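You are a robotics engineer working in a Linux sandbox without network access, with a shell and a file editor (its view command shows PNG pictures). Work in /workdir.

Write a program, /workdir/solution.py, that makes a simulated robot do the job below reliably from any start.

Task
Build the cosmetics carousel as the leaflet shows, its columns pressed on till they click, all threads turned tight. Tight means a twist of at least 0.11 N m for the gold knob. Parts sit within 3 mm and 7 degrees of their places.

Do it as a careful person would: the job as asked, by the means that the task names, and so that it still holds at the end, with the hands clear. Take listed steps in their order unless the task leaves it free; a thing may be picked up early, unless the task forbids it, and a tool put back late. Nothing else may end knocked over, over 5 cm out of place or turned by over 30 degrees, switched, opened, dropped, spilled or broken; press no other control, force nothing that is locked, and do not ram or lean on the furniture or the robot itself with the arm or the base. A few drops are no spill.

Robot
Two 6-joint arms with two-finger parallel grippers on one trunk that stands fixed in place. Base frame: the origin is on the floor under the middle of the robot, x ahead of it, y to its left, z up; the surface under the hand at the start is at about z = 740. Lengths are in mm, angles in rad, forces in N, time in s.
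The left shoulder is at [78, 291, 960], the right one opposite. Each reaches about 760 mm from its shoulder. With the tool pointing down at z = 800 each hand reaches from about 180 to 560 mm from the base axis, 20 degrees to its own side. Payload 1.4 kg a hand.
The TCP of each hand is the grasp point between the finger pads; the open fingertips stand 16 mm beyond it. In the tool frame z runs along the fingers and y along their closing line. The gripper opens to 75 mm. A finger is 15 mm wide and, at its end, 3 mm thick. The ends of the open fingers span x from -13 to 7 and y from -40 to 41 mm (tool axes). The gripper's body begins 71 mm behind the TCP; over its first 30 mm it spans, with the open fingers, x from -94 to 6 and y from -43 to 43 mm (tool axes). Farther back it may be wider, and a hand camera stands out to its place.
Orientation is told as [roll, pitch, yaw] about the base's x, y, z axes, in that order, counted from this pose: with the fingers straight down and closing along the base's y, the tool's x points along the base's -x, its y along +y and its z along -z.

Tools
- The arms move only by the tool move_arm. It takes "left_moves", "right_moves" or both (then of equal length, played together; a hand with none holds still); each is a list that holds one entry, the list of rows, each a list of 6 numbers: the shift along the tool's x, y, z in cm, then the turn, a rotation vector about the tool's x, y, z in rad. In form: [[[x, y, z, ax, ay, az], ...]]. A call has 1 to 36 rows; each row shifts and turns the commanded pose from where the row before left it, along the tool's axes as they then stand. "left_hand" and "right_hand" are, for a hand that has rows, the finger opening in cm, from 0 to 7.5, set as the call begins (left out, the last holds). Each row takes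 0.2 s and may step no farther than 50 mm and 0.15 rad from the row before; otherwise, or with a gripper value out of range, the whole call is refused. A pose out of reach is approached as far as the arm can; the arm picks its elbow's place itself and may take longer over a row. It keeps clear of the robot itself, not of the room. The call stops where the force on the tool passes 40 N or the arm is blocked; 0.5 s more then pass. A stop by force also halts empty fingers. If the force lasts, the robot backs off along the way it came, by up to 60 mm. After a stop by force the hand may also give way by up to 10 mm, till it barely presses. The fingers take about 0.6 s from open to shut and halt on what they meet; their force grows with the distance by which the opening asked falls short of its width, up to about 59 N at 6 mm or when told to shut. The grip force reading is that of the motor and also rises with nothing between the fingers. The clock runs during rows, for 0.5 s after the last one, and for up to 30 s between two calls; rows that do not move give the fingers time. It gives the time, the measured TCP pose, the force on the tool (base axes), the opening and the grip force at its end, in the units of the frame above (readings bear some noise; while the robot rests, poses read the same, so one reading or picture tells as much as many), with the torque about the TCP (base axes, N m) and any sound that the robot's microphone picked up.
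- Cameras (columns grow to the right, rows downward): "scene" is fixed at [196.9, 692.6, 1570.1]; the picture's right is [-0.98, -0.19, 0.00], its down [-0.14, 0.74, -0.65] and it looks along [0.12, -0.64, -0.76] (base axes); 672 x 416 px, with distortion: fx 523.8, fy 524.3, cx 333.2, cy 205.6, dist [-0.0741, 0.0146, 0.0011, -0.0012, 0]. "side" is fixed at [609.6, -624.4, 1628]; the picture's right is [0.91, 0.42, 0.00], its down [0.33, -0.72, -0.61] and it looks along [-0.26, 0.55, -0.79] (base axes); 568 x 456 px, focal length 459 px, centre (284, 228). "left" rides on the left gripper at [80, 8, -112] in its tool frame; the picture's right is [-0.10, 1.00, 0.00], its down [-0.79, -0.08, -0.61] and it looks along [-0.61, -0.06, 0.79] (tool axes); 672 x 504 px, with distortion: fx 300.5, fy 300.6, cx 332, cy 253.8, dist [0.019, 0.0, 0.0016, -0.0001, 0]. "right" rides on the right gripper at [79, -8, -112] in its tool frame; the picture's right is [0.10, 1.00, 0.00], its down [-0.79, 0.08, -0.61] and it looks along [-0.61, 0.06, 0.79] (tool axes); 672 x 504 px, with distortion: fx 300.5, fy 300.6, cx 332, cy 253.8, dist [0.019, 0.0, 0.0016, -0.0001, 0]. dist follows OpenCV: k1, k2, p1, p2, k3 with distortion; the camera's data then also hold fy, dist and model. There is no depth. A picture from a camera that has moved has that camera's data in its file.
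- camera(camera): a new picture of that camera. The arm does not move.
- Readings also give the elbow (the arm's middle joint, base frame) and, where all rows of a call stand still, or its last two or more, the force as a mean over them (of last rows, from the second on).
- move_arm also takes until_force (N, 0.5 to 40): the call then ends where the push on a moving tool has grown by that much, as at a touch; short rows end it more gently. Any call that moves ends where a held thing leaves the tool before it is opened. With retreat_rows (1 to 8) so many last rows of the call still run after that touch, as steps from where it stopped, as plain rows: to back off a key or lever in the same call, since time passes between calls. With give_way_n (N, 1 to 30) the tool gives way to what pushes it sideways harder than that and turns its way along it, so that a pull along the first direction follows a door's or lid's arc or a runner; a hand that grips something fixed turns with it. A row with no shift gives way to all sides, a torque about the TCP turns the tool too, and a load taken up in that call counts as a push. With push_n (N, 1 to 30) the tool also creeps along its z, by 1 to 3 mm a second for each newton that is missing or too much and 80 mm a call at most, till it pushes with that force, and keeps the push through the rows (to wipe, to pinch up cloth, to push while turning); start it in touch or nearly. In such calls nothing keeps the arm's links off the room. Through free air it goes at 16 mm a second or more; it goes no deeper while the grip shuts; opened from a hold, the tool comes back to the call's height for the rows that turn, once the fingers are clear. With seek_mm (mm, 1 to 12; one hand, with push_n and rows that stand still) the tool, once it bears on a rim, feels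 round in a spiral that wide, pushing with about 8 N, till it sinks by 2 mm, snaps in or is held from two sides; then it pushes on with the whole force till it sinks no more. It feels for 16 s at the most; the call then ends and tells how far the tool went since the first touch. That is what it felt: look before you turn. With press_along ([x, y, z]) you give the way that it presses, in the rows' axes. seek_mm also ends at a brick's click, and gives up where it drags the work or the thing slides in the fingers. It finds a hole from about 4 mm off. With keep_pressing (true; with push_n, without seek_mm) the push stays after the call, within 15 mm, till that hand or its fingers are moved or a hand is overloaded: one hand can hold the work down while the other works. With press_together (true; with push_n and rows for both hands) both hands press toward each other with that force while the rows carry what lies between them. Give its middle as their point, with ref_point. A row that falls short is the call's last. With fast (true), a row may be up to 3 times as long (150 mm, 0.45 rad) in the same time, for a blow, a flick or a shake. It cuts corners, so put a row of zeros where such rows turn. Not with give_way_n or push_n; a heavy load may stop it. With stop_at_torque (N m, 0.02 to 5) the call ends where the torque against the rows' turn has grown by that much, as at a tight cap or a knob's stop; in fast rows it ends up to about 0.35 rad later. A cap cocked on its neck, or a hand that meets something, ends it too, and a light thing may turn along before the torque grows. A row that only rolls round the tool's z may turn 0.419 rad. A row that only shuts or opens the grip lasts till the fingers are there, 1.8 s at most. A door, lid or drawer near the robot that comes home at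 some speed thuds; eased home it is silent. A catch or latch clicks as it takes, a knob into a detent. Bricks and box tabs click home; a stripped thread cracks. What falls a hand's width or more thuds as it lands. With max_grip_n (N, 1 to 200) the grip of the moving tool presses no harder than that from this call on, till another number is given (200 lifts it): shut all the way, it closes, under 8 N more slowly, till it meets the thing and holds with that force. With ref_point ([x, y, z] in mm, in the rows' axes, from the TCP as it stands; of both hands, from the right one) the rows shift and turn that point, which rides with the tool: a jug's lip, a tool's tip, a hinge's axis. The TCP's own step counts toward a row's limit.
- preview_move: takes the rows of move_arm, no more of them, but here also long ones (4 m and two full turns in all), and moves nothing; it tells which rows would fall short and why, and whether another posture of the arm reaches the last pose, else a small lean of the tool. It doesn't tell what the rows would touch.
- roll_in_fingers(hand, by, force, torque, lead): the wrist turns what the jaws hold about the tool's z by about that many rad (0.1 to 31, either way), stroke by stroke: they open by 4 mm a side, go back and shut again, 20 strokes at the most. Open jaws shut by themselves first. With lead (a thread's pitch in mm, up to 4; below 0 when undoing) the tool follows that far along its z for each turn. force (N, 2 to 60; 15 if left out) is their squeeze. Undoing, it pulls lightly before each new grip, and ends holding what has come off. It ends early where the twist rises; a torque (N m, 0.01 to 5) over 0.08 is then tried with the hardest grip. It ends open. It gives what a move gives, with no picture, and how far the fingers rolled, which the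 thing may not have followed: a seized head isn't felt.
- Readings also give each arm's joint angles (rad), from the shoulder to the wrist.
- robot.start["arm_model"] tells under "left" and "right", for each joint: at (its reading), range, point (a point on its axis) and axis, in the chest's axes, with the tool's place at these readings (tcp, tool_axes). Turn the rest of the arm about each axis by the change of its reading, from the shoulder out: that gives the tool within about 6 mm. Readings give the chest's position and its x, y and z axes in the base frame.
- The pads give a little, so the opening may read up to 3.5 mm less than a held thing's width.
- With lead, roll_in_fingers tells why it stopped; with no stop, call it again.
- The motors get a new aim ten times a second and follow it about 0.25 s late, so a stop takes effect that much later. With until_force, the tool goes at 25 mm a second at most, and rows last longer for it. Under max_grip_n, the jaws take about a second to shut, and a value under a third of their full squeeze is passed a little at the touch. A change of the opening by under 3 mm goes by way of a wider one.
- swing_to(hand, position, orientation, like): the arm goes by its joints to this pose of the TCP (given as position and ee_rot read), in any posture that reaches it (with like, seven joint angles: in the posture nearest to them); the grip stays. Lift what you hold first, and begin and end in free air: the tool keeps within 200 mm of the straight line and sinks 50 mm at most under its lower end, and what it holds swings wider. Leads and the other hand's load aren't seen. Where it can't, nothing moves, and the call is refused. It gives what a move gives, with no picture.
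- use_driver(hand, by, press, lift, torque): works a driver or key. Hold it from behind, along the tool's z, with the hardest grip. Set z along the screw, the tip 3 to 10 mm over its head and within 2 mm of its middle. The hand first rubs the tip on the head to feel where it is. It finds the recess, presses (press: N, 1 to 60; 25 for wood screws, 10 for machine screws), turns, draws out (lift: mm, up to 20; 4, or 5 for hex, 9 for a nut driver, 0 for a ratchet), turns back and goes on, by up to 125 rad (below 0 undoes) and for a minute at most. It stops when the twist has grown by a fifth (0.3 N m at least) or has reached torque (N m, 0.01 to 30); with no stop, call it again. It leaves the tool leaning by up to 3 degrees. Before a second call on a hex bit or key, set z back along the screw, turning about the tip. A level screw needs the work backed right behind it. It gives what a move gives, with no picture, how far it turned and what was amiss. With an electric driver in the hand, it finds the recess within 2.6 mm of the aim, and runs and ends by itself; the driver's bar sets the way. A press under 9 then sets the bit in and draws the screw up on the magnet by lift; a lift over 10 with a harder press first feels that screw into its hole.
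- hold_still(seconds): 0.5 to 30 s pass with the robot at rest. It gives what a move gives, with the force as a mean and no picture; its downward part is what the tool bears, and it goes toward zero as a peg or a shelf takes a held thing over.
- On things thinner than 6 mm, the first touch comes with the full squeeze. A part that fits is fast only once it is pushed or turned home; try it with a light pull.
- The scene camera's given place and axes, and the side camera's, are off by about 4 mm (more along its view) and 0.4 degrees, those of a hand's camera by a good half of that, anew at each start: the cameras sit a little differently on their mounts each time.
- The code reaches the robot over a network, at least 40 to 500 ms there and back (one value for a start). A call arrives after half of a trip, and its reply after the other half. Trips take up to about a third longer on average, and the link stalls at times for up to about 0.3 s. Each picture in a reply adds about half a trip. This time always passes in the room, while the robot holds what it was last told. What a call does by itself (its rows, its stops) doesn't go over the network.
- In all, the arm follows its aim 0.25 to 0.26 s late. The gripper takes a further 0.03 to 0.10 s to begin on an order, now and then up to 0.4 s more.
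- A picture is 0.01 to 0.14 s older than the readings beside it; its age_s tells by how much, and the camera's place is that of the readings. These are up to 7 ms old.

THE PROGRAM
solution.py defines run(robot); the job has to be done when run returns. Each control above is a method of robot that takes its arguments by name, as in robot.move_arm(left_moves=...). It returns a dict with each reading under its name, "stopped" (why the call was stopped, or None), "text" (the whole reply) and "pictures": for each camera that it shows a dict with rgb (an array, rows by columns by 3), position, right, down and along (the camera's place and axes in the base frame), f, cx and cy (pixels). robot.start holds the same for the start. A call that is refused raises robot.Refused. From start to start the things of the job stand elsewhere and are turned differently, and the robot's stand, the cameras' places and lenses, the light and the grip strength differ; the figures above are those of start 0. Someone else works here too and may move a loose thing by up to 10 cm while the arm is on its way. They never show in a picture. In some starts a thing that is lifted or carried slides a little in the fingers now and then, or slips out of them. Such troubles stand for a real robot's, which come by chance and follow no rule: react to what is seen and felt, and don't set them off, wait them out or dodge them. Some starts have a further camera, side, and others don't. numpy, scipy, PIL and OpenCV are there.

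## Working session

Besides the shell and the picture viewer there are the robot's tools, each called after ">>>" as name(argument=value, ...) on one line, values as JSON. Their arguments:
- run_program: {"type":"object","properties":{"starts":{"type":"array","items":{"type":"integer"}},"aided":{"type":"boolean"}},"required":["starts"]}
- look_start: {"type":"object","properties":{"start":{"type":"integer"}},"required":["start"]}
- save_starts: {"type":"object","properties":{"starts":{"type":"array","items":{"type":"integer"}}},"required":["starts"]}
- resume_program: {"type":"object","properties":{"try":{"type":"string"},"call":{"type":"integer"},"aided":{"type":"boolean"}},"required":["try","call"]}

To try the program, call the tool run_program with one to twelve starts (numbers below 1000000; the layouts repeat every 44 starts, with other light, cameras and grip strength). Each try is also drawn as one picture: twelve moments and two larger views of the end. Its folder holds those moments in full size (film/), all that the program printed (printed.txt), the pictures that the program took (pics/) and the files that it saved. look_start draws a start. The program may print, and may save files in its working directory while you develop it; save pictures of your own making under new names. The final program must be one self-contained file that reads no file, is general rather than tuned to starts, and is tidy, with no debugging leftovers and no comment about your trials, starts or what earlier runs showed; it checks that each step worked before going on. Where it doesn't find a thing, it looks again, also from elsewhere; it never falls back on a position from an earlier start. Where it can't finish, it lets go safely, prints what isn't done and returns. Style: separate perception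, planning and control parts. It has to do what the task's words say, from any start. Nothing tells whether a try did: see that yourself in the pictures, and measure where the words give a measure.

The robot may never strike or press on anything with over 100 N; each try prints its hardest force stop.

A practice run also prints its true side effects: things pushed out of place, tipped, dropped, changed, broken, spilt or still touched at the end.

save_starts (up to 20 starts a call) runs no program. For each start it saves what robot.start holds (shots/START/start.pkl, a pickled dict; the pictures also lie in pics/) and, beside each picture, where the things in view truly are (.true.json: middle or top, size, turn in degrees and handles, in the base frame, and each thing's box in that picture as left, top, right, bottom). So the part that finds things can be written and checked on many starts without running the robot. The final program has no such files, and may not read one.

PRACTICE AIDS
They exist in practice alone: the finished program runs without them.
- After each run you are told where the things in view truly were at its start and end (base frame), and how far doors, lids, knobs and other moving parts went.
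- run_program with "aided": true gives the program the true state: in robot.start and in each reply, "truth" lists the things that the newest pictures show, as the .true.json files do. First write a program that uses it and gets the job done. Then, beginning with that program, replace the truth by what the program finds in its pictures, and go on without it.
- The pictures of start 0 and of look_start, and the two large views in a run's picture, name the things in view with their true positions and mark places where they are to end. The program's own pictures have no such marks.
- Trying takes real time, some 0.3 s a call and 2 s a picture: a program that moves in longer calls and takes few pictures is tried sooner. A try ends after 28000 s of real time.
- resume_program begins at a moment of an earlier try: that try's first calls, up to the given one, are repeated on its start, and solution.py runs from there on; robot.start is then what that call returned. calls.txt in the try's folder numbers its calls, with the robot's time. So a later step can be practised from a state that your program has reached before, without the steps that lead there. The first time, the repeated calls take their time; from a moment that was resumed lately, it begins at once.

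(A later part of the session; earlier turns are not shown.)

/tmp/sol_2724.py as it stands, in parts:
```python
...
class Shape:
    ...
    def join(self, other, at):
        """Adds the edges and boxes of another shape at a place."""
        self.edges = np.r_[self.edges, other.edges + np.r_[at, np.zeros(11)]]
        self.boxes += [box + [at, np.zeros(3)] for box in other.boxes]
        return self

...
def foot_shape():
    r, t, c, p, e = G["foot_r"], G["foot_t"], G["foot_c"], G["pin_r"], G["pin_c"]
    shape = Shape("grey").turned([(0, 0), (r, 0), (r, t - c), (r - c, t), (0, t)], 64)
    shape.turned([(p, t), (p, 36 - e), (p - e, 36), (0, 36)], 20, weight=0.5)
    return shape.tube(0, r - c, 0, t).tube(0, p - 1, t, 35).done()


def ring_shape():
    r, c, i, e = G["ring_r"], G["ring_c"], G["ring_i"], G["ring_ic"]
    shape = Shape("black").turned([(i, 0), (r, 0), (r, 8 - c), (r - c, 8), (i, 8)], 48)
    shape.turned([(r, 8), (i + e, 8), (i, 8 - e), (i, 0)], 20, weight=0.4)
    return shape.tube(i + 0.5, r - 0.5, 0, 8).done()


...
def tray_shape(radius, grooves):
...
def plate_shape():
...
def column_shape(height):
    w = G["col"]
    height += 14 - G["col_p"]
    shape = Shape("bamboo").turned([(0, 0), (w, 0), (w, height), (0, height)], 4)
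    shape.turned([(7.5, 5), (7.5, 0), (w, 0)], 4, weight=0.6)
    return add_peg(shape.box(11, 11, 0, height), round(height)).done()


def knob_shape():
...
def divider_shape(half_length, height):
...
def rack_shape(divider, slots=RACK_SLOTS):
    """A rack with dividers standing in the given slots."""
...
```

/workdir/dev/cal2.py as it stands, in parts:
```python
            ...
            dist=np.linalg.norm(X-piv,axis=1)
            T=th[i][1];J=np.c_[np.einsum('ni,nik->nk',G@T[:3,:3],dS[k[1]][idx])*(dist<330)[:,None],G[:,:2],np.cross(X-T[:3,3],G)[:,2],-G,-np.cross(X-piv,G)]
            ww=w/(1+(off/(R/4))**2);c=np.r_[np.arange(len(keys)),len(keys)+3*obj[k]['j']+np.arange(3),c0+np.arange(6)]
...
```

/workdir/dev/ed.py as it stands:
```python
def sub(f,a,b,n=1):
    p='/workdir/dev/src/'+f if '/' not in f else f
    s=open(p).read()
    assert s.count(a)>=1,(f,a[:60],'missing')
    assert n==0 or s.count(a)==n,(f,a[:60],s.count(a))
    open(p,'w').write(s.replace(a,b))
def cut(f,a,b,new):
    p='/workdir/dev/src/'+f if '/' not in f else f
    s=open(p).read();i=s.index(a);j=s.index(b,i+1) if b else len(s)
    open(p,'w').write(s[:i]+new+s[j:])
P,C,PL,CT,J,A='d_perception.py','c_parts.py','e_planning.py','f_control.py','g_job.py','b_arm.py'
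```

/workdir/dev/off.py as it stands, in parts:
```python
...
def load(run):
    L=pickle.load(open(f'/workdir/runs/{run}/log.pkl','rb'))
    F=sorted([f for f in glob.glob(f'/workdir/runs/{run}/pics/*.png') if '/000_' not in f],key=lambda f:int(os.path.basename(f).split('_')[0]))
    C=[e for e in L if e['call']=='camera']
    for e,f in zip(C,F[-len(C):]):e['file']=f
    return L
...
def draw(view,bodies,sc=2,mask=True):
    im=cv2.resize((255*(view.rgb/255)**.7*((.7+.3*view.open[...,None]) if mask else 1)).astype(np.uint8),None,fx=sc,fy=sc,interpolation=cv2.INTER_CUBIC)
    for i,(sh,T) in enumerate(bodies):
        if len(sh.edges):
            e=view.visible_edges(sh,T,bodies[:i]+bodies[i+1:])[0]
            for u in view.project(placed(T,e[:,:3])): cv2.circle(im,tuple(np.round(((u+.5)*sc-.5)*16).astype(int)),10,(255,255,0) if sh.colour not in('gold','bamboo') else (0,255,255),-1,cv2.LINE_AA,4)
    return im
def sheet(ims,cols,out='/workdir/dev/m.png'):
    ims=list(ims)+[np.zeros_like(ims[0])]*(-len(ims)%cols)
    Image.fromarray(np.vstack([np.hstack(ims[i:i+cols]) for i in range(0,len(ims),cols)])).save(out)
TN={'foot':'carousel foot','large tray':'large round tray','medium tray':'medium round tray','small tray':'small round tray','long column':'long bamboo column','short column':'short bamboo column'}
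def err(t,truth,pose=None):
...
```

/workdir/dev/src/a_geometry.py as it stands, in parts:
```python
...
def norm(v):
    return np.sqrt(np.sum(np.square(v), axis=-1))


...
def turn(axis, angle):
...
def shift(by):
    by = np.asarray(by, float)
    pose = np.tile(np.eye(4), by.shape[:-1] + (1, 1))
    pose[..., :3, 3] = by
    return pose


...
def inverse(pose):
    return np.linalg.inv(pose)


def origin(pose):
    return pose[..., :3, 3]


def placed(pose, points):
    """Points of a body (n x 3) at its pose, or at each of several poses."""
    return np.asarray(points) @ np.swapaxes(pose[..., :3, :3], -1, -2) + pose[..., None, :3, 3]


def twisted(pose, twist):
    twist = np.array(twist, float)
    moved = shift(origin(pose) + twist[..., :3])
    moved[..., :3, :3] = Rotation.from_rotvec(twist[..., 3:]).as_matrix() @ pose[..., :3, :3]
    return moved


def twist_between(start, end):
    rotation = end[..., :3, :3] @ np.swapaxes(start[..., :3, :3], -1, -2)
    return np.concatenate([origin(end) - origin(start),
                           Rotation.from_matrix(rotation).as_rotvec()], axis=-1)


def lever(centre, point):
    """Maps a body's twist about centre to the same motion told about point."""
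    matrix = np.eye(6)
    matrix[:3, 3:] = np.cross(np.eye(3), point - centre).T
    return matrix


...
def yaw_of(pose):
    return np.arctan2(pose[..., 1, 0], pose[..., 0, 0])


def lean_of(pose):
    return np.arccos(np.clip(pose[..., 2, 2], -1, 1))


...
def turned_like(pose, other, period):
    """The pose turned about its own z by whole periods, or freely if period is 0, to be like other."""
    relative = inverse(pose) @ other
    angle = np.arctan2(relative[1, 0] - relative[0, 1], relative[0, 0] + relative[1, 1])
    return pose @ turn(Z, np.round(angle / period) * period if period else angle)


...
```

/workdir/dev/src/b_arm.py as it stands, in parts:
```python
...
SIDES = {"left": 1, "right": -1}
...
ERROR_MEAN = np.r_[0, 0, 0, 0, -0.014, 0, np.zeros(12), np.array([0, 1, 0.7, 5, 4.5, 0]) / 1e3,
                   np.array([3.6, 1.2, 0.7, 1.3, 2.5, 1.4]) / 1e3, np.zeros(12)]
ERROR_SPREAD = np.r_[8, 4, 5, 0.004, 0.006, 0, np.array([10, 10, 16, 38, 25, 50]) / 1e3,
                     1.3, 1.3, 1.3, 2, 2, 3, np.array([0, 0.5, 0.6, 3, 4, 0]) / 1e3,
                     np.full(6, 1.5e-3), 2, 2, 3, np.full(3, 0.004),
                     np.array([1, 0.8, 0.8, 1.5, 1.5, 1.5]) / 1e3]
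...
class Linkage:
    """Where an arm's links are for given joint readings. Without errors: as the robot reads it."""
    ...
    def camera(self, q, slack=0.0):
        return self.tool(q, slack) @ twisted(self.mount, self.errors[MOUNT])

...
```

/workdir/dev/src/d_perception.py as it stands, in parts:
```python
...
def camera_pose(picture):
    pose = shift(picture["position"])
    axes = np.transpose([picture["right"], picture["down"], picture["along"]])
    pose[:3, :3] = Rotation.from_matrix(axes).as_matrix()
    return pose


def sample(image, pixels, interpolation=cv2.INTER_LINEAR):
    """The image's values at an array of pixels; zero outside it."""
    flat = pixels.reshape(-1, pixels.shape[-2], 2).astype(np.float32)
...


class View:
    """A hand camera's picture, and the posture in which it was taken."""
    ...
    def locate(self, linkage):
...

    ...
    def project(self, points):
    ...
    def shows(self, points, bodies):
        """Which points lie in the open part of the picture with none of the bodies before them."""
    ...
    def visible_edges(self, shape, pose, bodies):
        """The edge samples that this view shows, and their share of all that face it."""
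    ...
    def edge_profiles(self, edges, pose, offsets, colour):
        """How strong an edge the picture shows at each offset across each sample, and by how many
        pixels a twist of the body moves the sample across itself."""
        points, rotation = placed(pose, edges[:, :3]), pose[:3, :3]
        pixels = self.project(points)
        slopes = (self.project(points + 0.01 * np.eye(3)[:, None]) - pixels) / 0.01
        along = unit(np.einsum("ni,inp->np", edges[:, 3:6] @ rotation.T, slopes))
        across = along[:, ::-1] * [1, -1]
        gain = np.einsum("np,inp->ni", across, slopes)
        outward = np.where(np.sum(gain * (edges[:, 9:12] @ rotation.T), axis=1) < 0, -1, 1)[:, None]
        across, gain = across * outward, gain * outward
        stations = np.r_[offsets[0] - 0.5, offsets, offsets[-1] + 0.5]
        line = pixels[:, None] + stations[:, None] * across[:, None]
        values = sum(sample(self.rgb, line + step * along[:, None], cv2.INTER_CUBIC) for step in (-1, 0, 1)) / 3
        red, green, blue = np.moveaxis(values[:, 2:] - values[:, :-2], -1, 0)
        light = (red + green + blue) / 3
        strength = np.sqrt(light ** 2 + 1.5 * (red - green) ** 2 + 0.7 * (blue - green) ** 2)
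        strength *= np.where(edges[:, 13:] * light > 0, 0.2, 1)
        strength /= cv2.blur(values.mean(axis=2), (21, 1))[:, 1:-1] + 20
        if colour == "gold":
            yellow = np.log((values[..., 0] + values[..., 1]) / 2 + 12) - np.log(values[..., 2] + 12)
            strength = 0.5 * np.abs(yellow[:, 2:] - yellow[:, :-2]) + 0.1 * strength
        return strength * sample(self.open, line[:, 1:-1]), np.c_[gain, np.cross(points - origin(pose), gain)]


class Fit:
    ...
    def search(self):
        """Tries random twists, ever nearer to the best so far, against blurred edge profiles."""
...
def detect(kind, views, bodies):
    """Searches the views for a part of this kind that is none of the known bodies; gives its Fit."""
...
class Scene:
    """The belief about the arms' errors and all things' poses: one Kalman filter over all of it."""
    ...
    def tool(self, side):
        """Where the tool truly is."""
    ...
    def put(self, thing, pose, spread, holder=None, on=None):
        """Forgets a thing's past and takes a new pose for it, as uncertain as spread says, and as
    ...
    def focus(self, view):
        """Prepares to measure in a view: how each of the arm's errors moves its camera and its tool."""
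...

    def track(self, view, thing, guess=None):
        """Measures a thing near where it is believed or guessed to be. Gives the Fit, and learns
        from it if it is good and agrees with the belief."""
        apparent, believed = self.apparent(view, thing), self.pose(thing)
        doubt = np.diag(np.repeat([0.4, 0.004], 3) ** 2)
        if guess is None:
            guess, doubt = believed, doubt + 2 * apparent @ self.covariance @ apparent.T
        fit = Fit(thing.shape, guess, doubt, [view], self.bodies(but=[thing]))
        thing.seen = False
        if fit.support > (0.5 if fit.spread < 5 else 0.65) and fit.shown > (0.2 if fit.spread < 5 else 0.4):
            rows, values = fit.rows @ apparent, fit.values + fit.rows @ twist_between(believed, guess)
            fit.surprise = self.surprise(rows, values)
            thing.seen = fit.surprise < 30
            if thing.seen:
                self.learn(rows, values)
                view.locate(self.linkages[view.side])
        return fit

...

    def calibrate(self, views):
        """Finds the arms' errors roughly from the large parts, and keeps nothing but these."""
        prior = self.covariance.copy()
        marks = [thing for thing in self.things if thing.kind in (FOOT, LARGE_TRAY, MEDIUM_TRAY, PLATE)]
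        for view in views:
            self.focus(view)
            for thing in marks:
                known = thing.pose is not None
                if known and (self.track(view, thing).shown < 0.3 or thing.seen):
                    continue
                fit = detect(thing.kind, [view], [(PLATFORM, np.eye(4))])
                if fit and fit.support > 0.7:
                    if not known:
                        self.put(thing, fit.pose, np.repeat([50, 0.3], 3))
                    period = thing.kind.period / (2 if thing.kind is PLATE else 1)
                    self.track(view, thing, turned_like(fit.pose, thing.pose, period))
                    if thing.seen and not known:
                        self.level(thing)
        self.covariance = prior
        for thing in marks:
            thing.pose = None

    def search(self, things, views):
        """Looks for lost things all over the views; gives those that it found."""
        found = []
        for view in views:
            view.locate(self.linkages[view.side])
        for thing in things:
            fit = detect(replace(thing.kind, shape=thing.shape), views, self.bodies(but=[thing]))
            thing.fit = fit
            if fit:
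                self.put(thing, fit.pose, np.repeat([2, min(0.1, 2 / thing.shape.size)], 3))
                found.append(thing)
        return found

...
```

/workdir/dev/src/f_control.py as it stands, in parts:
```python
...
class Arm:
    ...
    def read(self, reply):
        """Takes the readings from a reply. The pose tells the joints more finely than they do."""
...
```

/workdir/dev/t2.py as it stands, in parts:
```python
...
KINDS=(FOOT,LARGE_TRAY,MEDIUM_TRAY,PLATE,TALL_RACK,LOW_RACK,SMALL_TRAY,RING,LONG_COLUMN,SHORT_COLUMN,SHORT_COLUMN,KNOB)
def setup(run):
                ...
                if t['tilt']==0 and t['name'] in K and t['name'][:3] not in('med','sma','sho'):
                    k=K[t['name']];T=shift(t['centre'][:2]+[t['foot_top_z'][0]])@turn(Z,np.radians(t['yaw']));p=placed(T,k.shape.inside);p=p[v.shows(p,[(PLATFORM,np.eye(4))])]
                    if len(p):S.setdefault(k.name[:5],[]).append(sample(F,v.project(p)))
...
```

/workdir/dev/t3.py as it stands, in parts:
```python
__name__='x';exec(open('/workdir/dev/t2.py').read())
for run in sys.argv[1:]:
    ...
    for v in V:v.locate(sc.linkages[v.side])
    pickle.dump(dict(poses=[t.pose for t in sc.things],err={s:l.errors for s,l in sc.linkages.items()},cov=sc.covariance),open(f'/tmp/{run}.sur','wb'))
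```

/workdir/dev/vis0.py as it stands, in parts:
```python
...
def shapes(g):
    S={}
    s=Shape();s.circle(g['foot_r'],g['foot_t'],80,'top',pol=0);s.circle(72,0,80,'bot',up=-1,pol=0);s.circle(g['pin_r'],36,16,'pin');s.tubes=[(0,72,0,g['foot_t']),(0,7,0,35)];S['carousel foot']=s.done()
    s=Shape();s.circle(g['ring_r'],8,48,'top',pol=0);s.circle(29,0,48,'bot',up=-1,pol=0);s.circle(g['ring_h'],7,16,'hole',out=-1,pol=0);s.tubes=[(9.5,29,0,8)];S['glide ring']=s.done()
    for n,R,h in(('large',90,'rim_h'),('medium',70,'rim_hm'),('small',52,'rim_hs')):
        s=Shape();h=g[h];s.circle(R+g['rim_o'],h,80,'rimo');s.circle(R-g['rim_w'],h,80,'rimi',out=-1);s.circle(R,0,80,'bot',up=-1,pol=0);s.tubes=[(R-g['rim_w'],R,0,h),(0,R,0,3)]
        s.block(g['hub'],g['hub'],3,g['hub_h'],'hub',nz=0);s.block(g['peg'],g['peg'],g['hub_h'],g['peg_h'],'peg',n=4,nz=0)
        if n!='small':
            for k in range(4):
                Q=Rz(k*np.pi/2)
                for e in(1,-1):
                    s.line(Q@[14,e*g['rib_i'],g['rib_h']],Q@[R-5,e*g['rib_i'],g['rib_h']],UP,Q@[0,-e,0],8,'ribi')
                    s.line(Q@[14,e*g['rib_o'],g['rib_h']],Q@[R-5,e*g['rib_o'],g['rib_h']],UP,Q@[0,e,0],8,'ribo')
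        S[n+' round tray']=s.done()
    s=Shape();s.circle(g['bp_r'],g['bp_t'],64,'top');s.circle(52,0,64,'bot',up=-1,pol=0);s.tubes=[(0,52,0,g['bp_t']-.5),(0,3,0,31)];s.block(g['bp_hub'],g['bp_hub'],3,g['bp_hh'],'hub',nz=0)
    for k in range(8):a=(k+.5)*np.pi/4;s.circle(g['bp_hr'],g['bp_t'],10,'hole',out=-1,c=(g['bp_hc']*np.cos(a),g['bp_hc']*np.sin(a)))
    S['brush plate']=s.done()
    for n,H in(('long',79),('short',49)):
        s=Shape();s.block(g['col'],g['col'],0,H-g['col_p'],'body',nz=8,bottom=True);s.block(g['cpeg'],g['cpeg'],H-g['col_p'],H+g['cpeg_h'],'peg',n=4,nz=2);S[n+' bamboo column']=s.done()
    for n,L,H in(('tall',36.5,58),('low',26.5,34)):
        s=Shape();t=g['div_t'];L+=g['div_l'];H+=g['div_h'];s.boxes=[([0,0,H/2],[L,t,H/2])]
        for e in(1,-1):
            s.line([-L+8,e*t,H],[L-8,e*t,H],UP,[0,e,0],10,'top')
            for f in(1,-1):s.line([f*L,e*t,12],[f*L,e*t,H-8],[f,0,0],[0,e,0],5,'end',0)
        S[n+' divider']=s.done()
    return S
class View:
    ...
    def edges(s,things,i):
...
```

```bash
cd /workdir/dev; python3 - <<'E'
from ed import *
sub(P,"        values = sum(sample(self.rgb, line + step * along[:, None], cv2.INTER_CUBIC) for step in (-1, 0, 1)) / 3\n","        values = sum(sample(self.rgb, line + step * along[:, None], cv2.INTER_CUBIC) for step in (-1, 0, 1))\n        values = np.maximum(values / 3, 0)\n")
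E
cat > t4.py <<'E'
__name__='x';exec(open('/workdir/dev/t2.py').read())
old=Scene.track;O=[]
def tr(s,v,t,g=None):
    f=old(s,v,t,g)
    if f.shown>.3:O.append((V.index(v),''.join(w[0] for w in t.kind.name.split())+('*' if g is not None else '')+f" {f.support:.2f}/{getattr(f,'surprise',-1):.0f}/{f.spread:.0f}"))
    return f
Scene.track=tr
for run in sys.argv[1:]:
    sc,V,truth,L=setup(run);O.clear();sc.calibrate(V)
    for i in range(12):print(i,' | '.join(o[1] for o in O if o[0]==i))
    for s in SIDES:print(((sc.linkages[s].errors-ERROR_MEAN)/(ERROR_SPREAD+1e-9)).round(1))
E
python3 t4.py 011_start26 011_start37
```

```text
0 
1 f* 0.65/0/1 | lt* 0.74/0/0
2 lt 0.76/29/9
3 f 0.77/13/4 | lt 0.26/-1/1 | bp* 0.89/0/0
4 f 0.71/4/4 | bp 0.86/17/1
5 lt 0.84/41/3 | lt* 0.86/42/1
6 f 0.73/5/38 | bp 0.87/6/12
7 f 0.66/5/5 | bp 0.88/1/2
8 bp 0.90/3/6
9 lt 0.25/-1/2 | bp 0.88/2/3
10 f 0.72/8/3
11 mt* 0.72/0/0
[-0.7 -0.2  0.2  1.7 -0.7  0.   1.4 -1.  -0.3 -0.  -0.4 -1.3  0.  -0.6  0.5 -0.5 -0.9  0.6  0.  -0.1 -0.3 -1.1  0.4  0.  -2.1  2.5 -2.4 -1.1 -0.9  0.4 -0.5 -0.9  0.6  1.1 -1.3  0.1  0.
  0.1  0.  -0.  -0.1 -0. ]
[ 0.6  0.2 -0.2 -0.2 -0.5  0.  -1.5  0.2  0.5  0.6 -0.   0.5 -0.2  0.4 -0.1 -0.4  0.  -0.5  0.  -0.5  0.  -0.   0.1  0.  -0.7 -0.2  0.2  0.8 -0.6 -0.3 -0.4  0.  -0.5  0.3  0.1  0.   0.
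 -0.3 -0.2 -0.2  0.3 -0. ]
0 lt* 0.73/0/0
1 lt 0.80/2/8
2 lt 0.79/3/6
3 lt 0.71/3/3 | bp* 0.85/0/0
4 f* 0.74/0/0 | bp 0.88/2/2
5 lt 0.86/2/3
6 f 0.58/-1/37 | mt* 0.80/0/0 | bp 0.73/54/16 | bp* 0.92/146/0
7 f 0.65/-1/25 | f* 0.73/10/1 | mt 0.85/6/4 | bp 0.95/10/7
8 mt 0.83/10/2 | bp 0.91/6/1
9 f 0.66/5/2 | lt 0.61/15/1 | mt 0.79/1/1 | bp 0.94/5/1
10 f 0.71/15/5 | lt 0.68/5/1
11 mt 0.89/1/3
[ 0.3 -0.3  0.  -1.   0.6  0.   0.3 -0.3 -0.8 -1.4 -0.3 -0.3  0.   0.4  0.1  0.6 -0.4 -0.2  0.  -0.4 -0.1  0.4 -0.   0.  -1.   1.2  1.1  0.5 -0.3 -0.5  0.6 -0.4 -0.2 -0.2 -0.5  0.1 -0.3
  0.3  0.  -0.4  0.2 -0.3]
[-0.6  0.3 -0.   0.2  0.9  0.  -0.3 -0.2 -1.1 -2.2  0.4 -1.3  0.1  1.1  0.4  0.4  0.1  0.2  0.  -0.7 -0.2  0.1  0.2  0.  -1.3  0.5  0.7  0.8 -1.5 -0.7  0.4  0.1  0.2  0.5  0.6 -0.1  0.1
 -0.1 -0.1 -0.1 -0.1  0.1]
```

```bash
cd /workdir/dev; python3 - <<'E'
from ed import *
cut(P,'    def calibrate','    def search(self, things','''    def calibrate(self, views):
        """Finds the arms' larger errors from the large parts, each found anew in every view. What is
        kept serves only as a starting point: the belief is left as uncertain as before."""
        prior = self.covariance.copy()
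        marks = [thing for thing in self.things if thing.kind in (FOOT, LARGE_TRAY, MEDIUM_TRAY, PLATE)]
        sightings = []
        for view in views:
            view.locate(self.linkages[view.side])
            fits = [(thing, detect(thing.kind, [view], [(PLATFORM, np.eye(4))])) for thing in marks]
            sightings.append([(thing, inverse(view.pose) @ fit.pose) for thing, fit in fits
                              if fit and fit.support > 0.66])
        for tolerance in (8, 2):
            unplaced = list(marks)
            for view, sighted in zip(views, sightings):
                for thing, relative in sighted:
                    self.focus(view)
                    pose = view.pose @ relative
                    if thing in unplaced:
                        unplaced.remove(thing)
                        flat = shift([*pose[:2, 3], MAT_TOP]) @ turn(Z, yaw_of(pose))
                        self.put(thing, flat, [50, 50, 0.3 * tolerance, 0.01, 0.01, 0.3])
                    period = thing.kind.period / (2 if thing.kind is PLATE else 1)
                    self.track(view, thing, turned_like(pose, thing.pose, period), tolerance)
            self.covariance = prior.copy()
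        for thing in marks:
            thing.pose = None

''')
sub(P,"def track(self, view, thing, guess=None):","def track(self, view, thing, guess=None, tolerance=1):")
sub(P,"            fit.surprise = self","            rows, values = rows / tolerance, values / tolerance\n            fit.surprise = self")
E
export OMP_NUM_THREADS=1 OPENBLAS_NUM_THREADS=1; ls -d ../runs/011* | xargs -P2 -n6 python3 t3.py
```

```text
0 27 f .67 e5|lt .82 e6|mt .79 e4|bp .86 e4|rotd MISSING|rold MISSING|st .58 e6|gr .79 e4|lc .82 e5|sc .77 e5|sc .63|gk .66
10 27 f .65 e9|lt .80 e11|mt .57 e12|bp .50 e11|rotd MISSING|rold MISSING|st .60 e9|gr .75 e9|lc .62 e12 L53|sc .68 e10|sc .71|gk .65
13 22 f .61 e5|lt .79 e6|mt .78 e5|bp .83 e6|rotd .63 e6|rold MISSING|st .81 e6|gr .71 e5|lc .83 e5|sc .69 L85|sc .73 e5|gk .62 L5
16 25 f .69 e8|lt .79 e8|mt .75 e8|bp .87 e8|rotd MISSING|rold MISSING|st .70 e7|gr .74 e8 L6|lc .77 e9|sc .72 L7|sc .54 e11 L88|gk .76 L25
20 29 f .69 e9|lt .69 e8|mt .70 e14|bp .55 e12|rotd MISSING|rold MISSING|st .64 e5 L5|gr .70 e14 L16|lc .61 e6|sc .54 e10|sc .63 L105|gk .66 L3
21 28 f .67 e7|lt .75 e7|mt .85 e8|bp .89 e7|rotd MISSING|rold MISSING|st .66 e6|gr .89 e7|lc .84 e8|sc .65 e11 L93|sc .83|gk .79
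26 33 f .67|lt .72|mt .60 e3|bp .86 e2|rotd MISSING|rold MISSING|st .73|gr .84 e2|lc .80 e3|sc .79 e2|sc .71|gk .71 L6
3 25 f .67 e4|lt .82 e4|mt .79 e5|bp .82 e6 Y45|rotd MISSING|rold MISSING|st .68 e5 L9|gr .79 e5|lc .66 e5|sc .79 e4|sc .74|gk .72 L4
37 32 f .54 e21|lt .76 e20|mt .81 e22|bp .90 e21|rotd MISSING|rold MISSING|st .70 e18|gr .88 e22 L6|lc .66 e19|sc .51 L75|sc .56 e23 L76|gk .51 L70
38 32 f .63 e8|lt .57 e6|mt .72 e11|bp .89 e11|rotd MISSING|rold MISSING|st .68 e7|gr .80 e11 L6|lc .73 e7|sc .77|sc .66 e9 L83|gk .63 L19
39 29 f .63 e3|lt .78 e4|mt .69 e3|bp .85|rotd MISSING|rold MISSING|st .77 e3|gr .89 e2|lc .84 e2|sc .68 e4 L89|sc .70 L73|gk MISSING
5 27 f .74 e5|lt .83 e5|mt .78 e6|bp .90 e5|rotd MISSING|rold MISSING|st .76 e5 L7|gr .83 e6|lc .80 e6 L60|sc .71|sc .77 e6|gk .75 L4
```

```bash
cd /workdir/dev; cat > ba.py <<'E'
__name__='x';exec(open('/workdir/dev/t2.py').read())
import scipy.sparse as sp,scipy.sparse.linalg as spl
def build():
    td,ld=divider_shape(36.5,58),divider_shape(26.5,34)
    return {'foot':foot_shape(),'glide ring':ring_shape(),'large tray':tray_shape(90,1),'medium tray':tray_shape(70,1),'small tray':tray_shape(52,0),'brush plate':plate_shape(),'long column':column_shape(65),'short column':column_shape(35),'gold knob':knob_shape(),'rack of tall dividers':rack_shape(td),'rack of low dividers':rack_shape(ld)}
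NT={v:k for k,v in TN.items()}
def tthings(truth):
    o=[]
    for t in truth:
        if t['tilt']==0 and 'divider' not in t['name']:o.append([NT.get(t['name'],t['name']),shift(t['centre'][:2]+[t['foot_top_z'][0]])@turn(Z,np.radians(t['yaw']))])
    for n in('tall','low'):
        c=np.array([t['centre'] for t in truth if t['name']==n+' divider'])
        if len(c)==4 and abs(norm(c[0]-c[3])-102)<2:d=c[0]-c[3];o.append([f'rack of {n} dividers',shift([*c.mean(0)[:2],748])@turn(Z,np.arctan2(-d[0],d[1]))])
    return o
views=[];obj={}
def reg(key,n,T,s):return obj.setdefault(key,dict(j=len(obj),n=n,T=T,T0=T,s=np.array(s)))
def slim(v):
    v.likeness={};v.redness=v.blueness=v.brightness=None;v.rgb=v.rgb[:366].copy();v.open=v.open[:366].copy();return v
for run in sorted(glob.glob('/workdir/runs/011*')):
    run=os.path.basename(run);sc,V,truth,L=setup(run);S=pickle.load(open(f'/tmp/{run}.sur','rb'));th=tthings(truth)
    A=np.array([origin(p) for p in S['poses'][:4]]);B=np.array([origin([t for t in th if t[0]==k.name][0][1]) for k in KINDS[:4]])
    W=np.eye(4);W[:3,:3]=Rotation.align_vectors(B-B.mean(0),A-A.mean(0))[0].as_matrix();W[:3,3]=B.mean(0)-W[:3,:3]@A.mean(0)
    O=[reg((run,n),n,T,[.35,.35,.05,.001,.001,.006]) for n,T in th]
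    k=S['poses'][-1]
    if k is not None and lean_of(k)<.12:k=W@k;O.append(reg((run,'k'),'gold knob',shift([k[0,3],k[1,3],748 if k[2,3]>743 else 740]),[3,3,.3,.001,.001,.001]));print(run,origin(k))
    for v in V:
        lk=Linkage(v.side,sc.linkages[v.side].mount,S['err'][v.side]);v.pose=W@lk.camera(v.q,v.slack);v.eye=origin(v.pose);v.O=O;v.run=run;v.mount=lk.mount;views.append(slim(v))
C2=pickle.load(open('/workdir/dev/cal2.pkl','rb'))
for s in(0,13,17,21,24,19):
    L=pickle.load(open(f'/workdir/runs/009_start{s}/log.pkl','rb'))
    for o in C2:
        if o['s']==s and o['n']>150:
            e=L[o['i']];lk=Linkage(e['side']);lk=Linkage(e['side'],inverse(lk.tool(e['q']))@camera_pose(e['cam']));v=View(e['cam'],types.SimpleNamespace(side=e['side'],q=e['q'],slack=0,gap=75),lk);v.pose=o['T'];v.eye=origin(v.pose);v.run='old'
            v.O=[reg((s,n,tuple(origin(T))),n,T,[.35,.35,.05,.001,.001,.006]) for n,T in tthings(e['truth'])]+[obj[k] for k in [(f'011_start{s}','k')] if k in obj];views.append(slim(v))
    del L
keys=[k for k in G if k[0]!='f' or k.startswith('foot')];G0=dict(G);N=len(keys)+6*len(obj)+6*len(views)
for it,R in enumerate((4,4,3,3,3,2,2,2,1.5,1.5)):
    S=build();dS={n:np.zeros((len(S[n].edges),3,len(keys))) for n in S}
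    for j,k in enumerate(keys):
        G[k]+=1e-4;S2=build();G[k]-=1e-4
        for n in S:
            if S2[n].edges.shape==S[n].edges.shape:dS[n][:,:,j]=(S2[n].edges-S[n].edges)[:,:3]/1e-4
    for n in S:S[n].edges=np.c_[S[n].edges,np.arange(len(S[n].edges))]
    H=np.zeros((N,N));b=np.zeros(N);st={}
    for vi,v in enumerate(views):
        Bd=[(S[o['n']],o['T']) for o in v.O]+[(PLATFORM,np.eye(4))];c0=len(keys)+6*len(obj)+6*vi
        for i,o in enumerate(v.O):
            sh,T=Bd[i];e=v.visible_edges(sh,T,Bd[:i]+Bd[i+1:])[0]
            if len(e)<10:continue
            offs=np.arange(-R-.5,R+.6,.5);s,g=v.edge_profiles(e[:,:14],T,offs,sh.colour);inn=s[:,1:-1];pk=inn*(inn>=s[:,:-2])*(inn>s[:,2:]);bs=np.argmax(pk*np.exp(-.85*(offs[1:-1]/R)**2),1)
            a0,a1,a2=(s[np.arange(len(bs)),bs+k] for k in range(3));fd=np.clip((a1-.012)/.03,0,1)*(pk.max(1)>0);off=offs[bs+1]+np.clip(.25*(a0-a2)/np.minimum(a0-2*a1+a2,-1e-9),-.5,.5)
            w=e[:,12]*fd/(1+(3*off/R)**2)/.25**2;near=norm(v.eye-origin(T))<400
            Jm=np.c_[np.einsum('ni,nik->nk',g[:,:3]@T[:3,:3],dS[o['n']][e[:,14].astype(int)])*(near and it>0),g,-g@lever(v.eye,origin(T))]
            c=np.r_[np.arange(len(keys)),len(keys)+6*o['j']+np.arange(6),c0+np.arange(6)];H[np.ix_(c,c)]+=Jm.T@(w[:,None]*Jm);b[c]+=Jm.T@(w*off)
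            if near:
                for ee,f_,o_ in zip(e,fd,off):st.setdefault((o['n'][:9],'v' if abs(ee[5])>.9 else f'z{ee[2]:.0f}'+('i' if ee[9:11]@ee[:2]<0 else '')+('r' if abs(ee[12]*64/6-1)<1e-6 else '')),[]).append((f_,o_))
        v.H=H[c0:c0+6,c0:c0+6].copy()
    for o in obj.values():
        c=len(keys)+6*o['j']+np.arange(6);H[c,c]+=1/o['s']**2;b[c]-=twist_between(o['T0'],o['T'])/o['s']**2
    for j,k in enumerate(keys):H[j,j]+=2;b[j]-=2*(G[k]-G0[k])
    x=spl.spsolve(sp.csc_matrix(H+np.eye(N)*.02),b)
    for j,k in enumerate(keys):G[k]+=x[j]*1.5
    for o in obj.values():o['T']=twisted(o['T'],x[len(keys)+6*o['j']:][:6])
    for vi,v in enumerate(views):v.pose=twisted(v.pose,x[len(keys)+6*len(obj)+6*vi:][:6]);v.eye=origin(v.pose)
print({k:round(float(G[k]),2) for k in keys})
last=''
for k in sorted(st):
    a=np.array(st[k]);m=a[:,0]>.3
    if len(a)>60 and m.any() and k[0][:3] not in('med','sho'):print(('\n'+k[0] if k[0]!=last else ''),k[1],('%.2f %.2f %.2f'%((m&(np.abs(a[:,1])<.6)).mean(),np.median(a[m,1]),np.median(np.abs(a[m,1])))).replace('0.','.'),end=' |');last=k[0]
pickle.dump([dict(run=v.run,side=v.side,q=v.q,slack=v.slack,T=v.pose,H=v.H,mount=v.mount) for v in views if v.run!='old'],open('/tmp/ba.pkl','wb'))
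ims=[]
for name,cnt in(('gold knob',6),('rack of low dividers',2),('large tray',2),('small tray',1),('long column',2),('glide ring',1),('foot',1)):
    Cn=[]
    for v in views:
        for o in v.O:
            c=placed(o['T'],[S[name].centre]);u=v.project(c)[0]
            if o['n']==name and 70<u[0]<600 and 50<u[1]<330 and v.shows(placed(o['T'],S[name].inside),[(PLATFORM,np.eye(4))]).mean()>.8:Cn.append((norm(v.eye-c[0])-u[1]*.3,v,o,u.astype(int)))
    for _,v,o,u in sorted(Cn,key=lambda c:c[0])[:cnt]:ims.append(draw(v,[(S[name],o['T'])],3,False)[3*u[1]-150:3*u[1]+100,3*u[0]-140:3*u[0]+140])
sheet(ims,5)
E
time python3 ba.py
```

```text
011_start0 [ 238.65 -234.78  748.83]
011_start10 [389.17 -91.55 750.6 ]
011_start13 [639.14 -19.09 747.76]
011_start20 [ 587.38 -200.85  748.57]
011_start21 [ 549.88 -135.85  748.72]
011_start26 [378.96  31.59 749.54]
011_start3 [392.65  40.64 748.54]
011_start5 [ 443.16 -172.64  747.23]
{'rack_x': 6.16, 'rack_y': 68.08, 'rack_h': 14.34, 'kn_r': 7.51, 'kn_h': 10.66, 'kh_r': 13.41, 'kh_0': 14.37, 'kh_1': 22.83, 'kh_t': 24.9, 'kh_tr': 10.28, 'kh_br': 10.3, 'foot_t': 11.72, 'foot_c': 1.69, 'foot_r': 71.82, 'pin_r': 7.87, 'pin_c': 1.8, 'ring_r': 28.97, 'ring_c': 0.53, 'ring_i': 9.32, 'ring_ic': 0.22, 'rim_o': -0.02, 'rim_w': 2.86, 'rim_h': 14.86, 'rib_i': 2.62, 'rib_o': 5.5, 'rib_h': 14.71, 'hub': 12.05, 'hub_h': 18.88, 'peg': 6.97, 'peg_c': 1.98, 'col': 10.91, 'col_p': 13.82, 'bp_r': 52.09, 'bp_t': 4.45, 'bp_hr': 7.68, 'bp_hc': 36.01, 'div_t': 1.97, 'div_l': -0.08, 'div_h': -0.7, 'div_c': 9.97, 'stud': 2.91}

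brush pla v .53 -.13 .51 | z0 .40 -.73 .75 | z19 .87 -.14 .18 | z30 .95 -.05 .17 | z4 .99 .03 .09 | z4i .99 .04 .11 |
foot v .68 .00 .28 | z0 .81 .33 .34 | z10r .84 -.11 .22 | z12r .94 .02 .16 | z34 .51 -.27 .43 | z36 .94 .13 .15 |
glide rin v .85 -.13 .24 | z0 .94 .08 .13 | z7 .98 .00 .10 | z8 .98 -.12 .14 | z8i .78 -.00 .31 |
gold knob v .82 -.14 .30 | z0 .78 .06 .27 | z11 .36 -.46 .58 | z12 .52 -.02 .54 | z14 .55 -.55 .56 | z23 .89 .07 .28 | z24 .90 .01 .23 | z25 .97 -.12 .18 |
large tra v .79 -.03 .19 | z0 .41 -.65 .69 | z15 .84 .10 .20 | z15i .57 -.10 .47 | z15ir .93 .06 .20 | z15r .95 .12 .15 | z19 .85 .04 .14 | z31 .73 -.19 .23 | z33 .71 -.19 .19 |
long colu v .88 -.07 .15 | z0 .94 .09 .18 | z65 .80 .12 .23 | z77 .83 .12 .22 | z79 .92 -.11 .18 |
rack of l v .66 -.07 .30 | z0 .45 .02 .41 | z14 .67 .04 .14 | z34 .81 .06 .25 | z34i .87 .05 .24 | z37 .98 .03 .10 | z37i .98 .02 .11 |
rack of t v .77 -.03 .23 | z0 .49 -.08 .38 | z14 .70 .03 .14 | z58 .87 .01 .14 | z58i .87 .02 .16 | z61 .93 .05 .10 | z61i .93 .05 .11 |
small tra v .79 -.04 .21 | z0 .48 -.50 .52 | z15ir .97 .03 .13 | z15r .97 .06 .10 | z19 .70 -.03 .18 | z31 .49 -.57 .59 |
real	1m2.691s
user	1m0.874s
sys	0m1.891s
```

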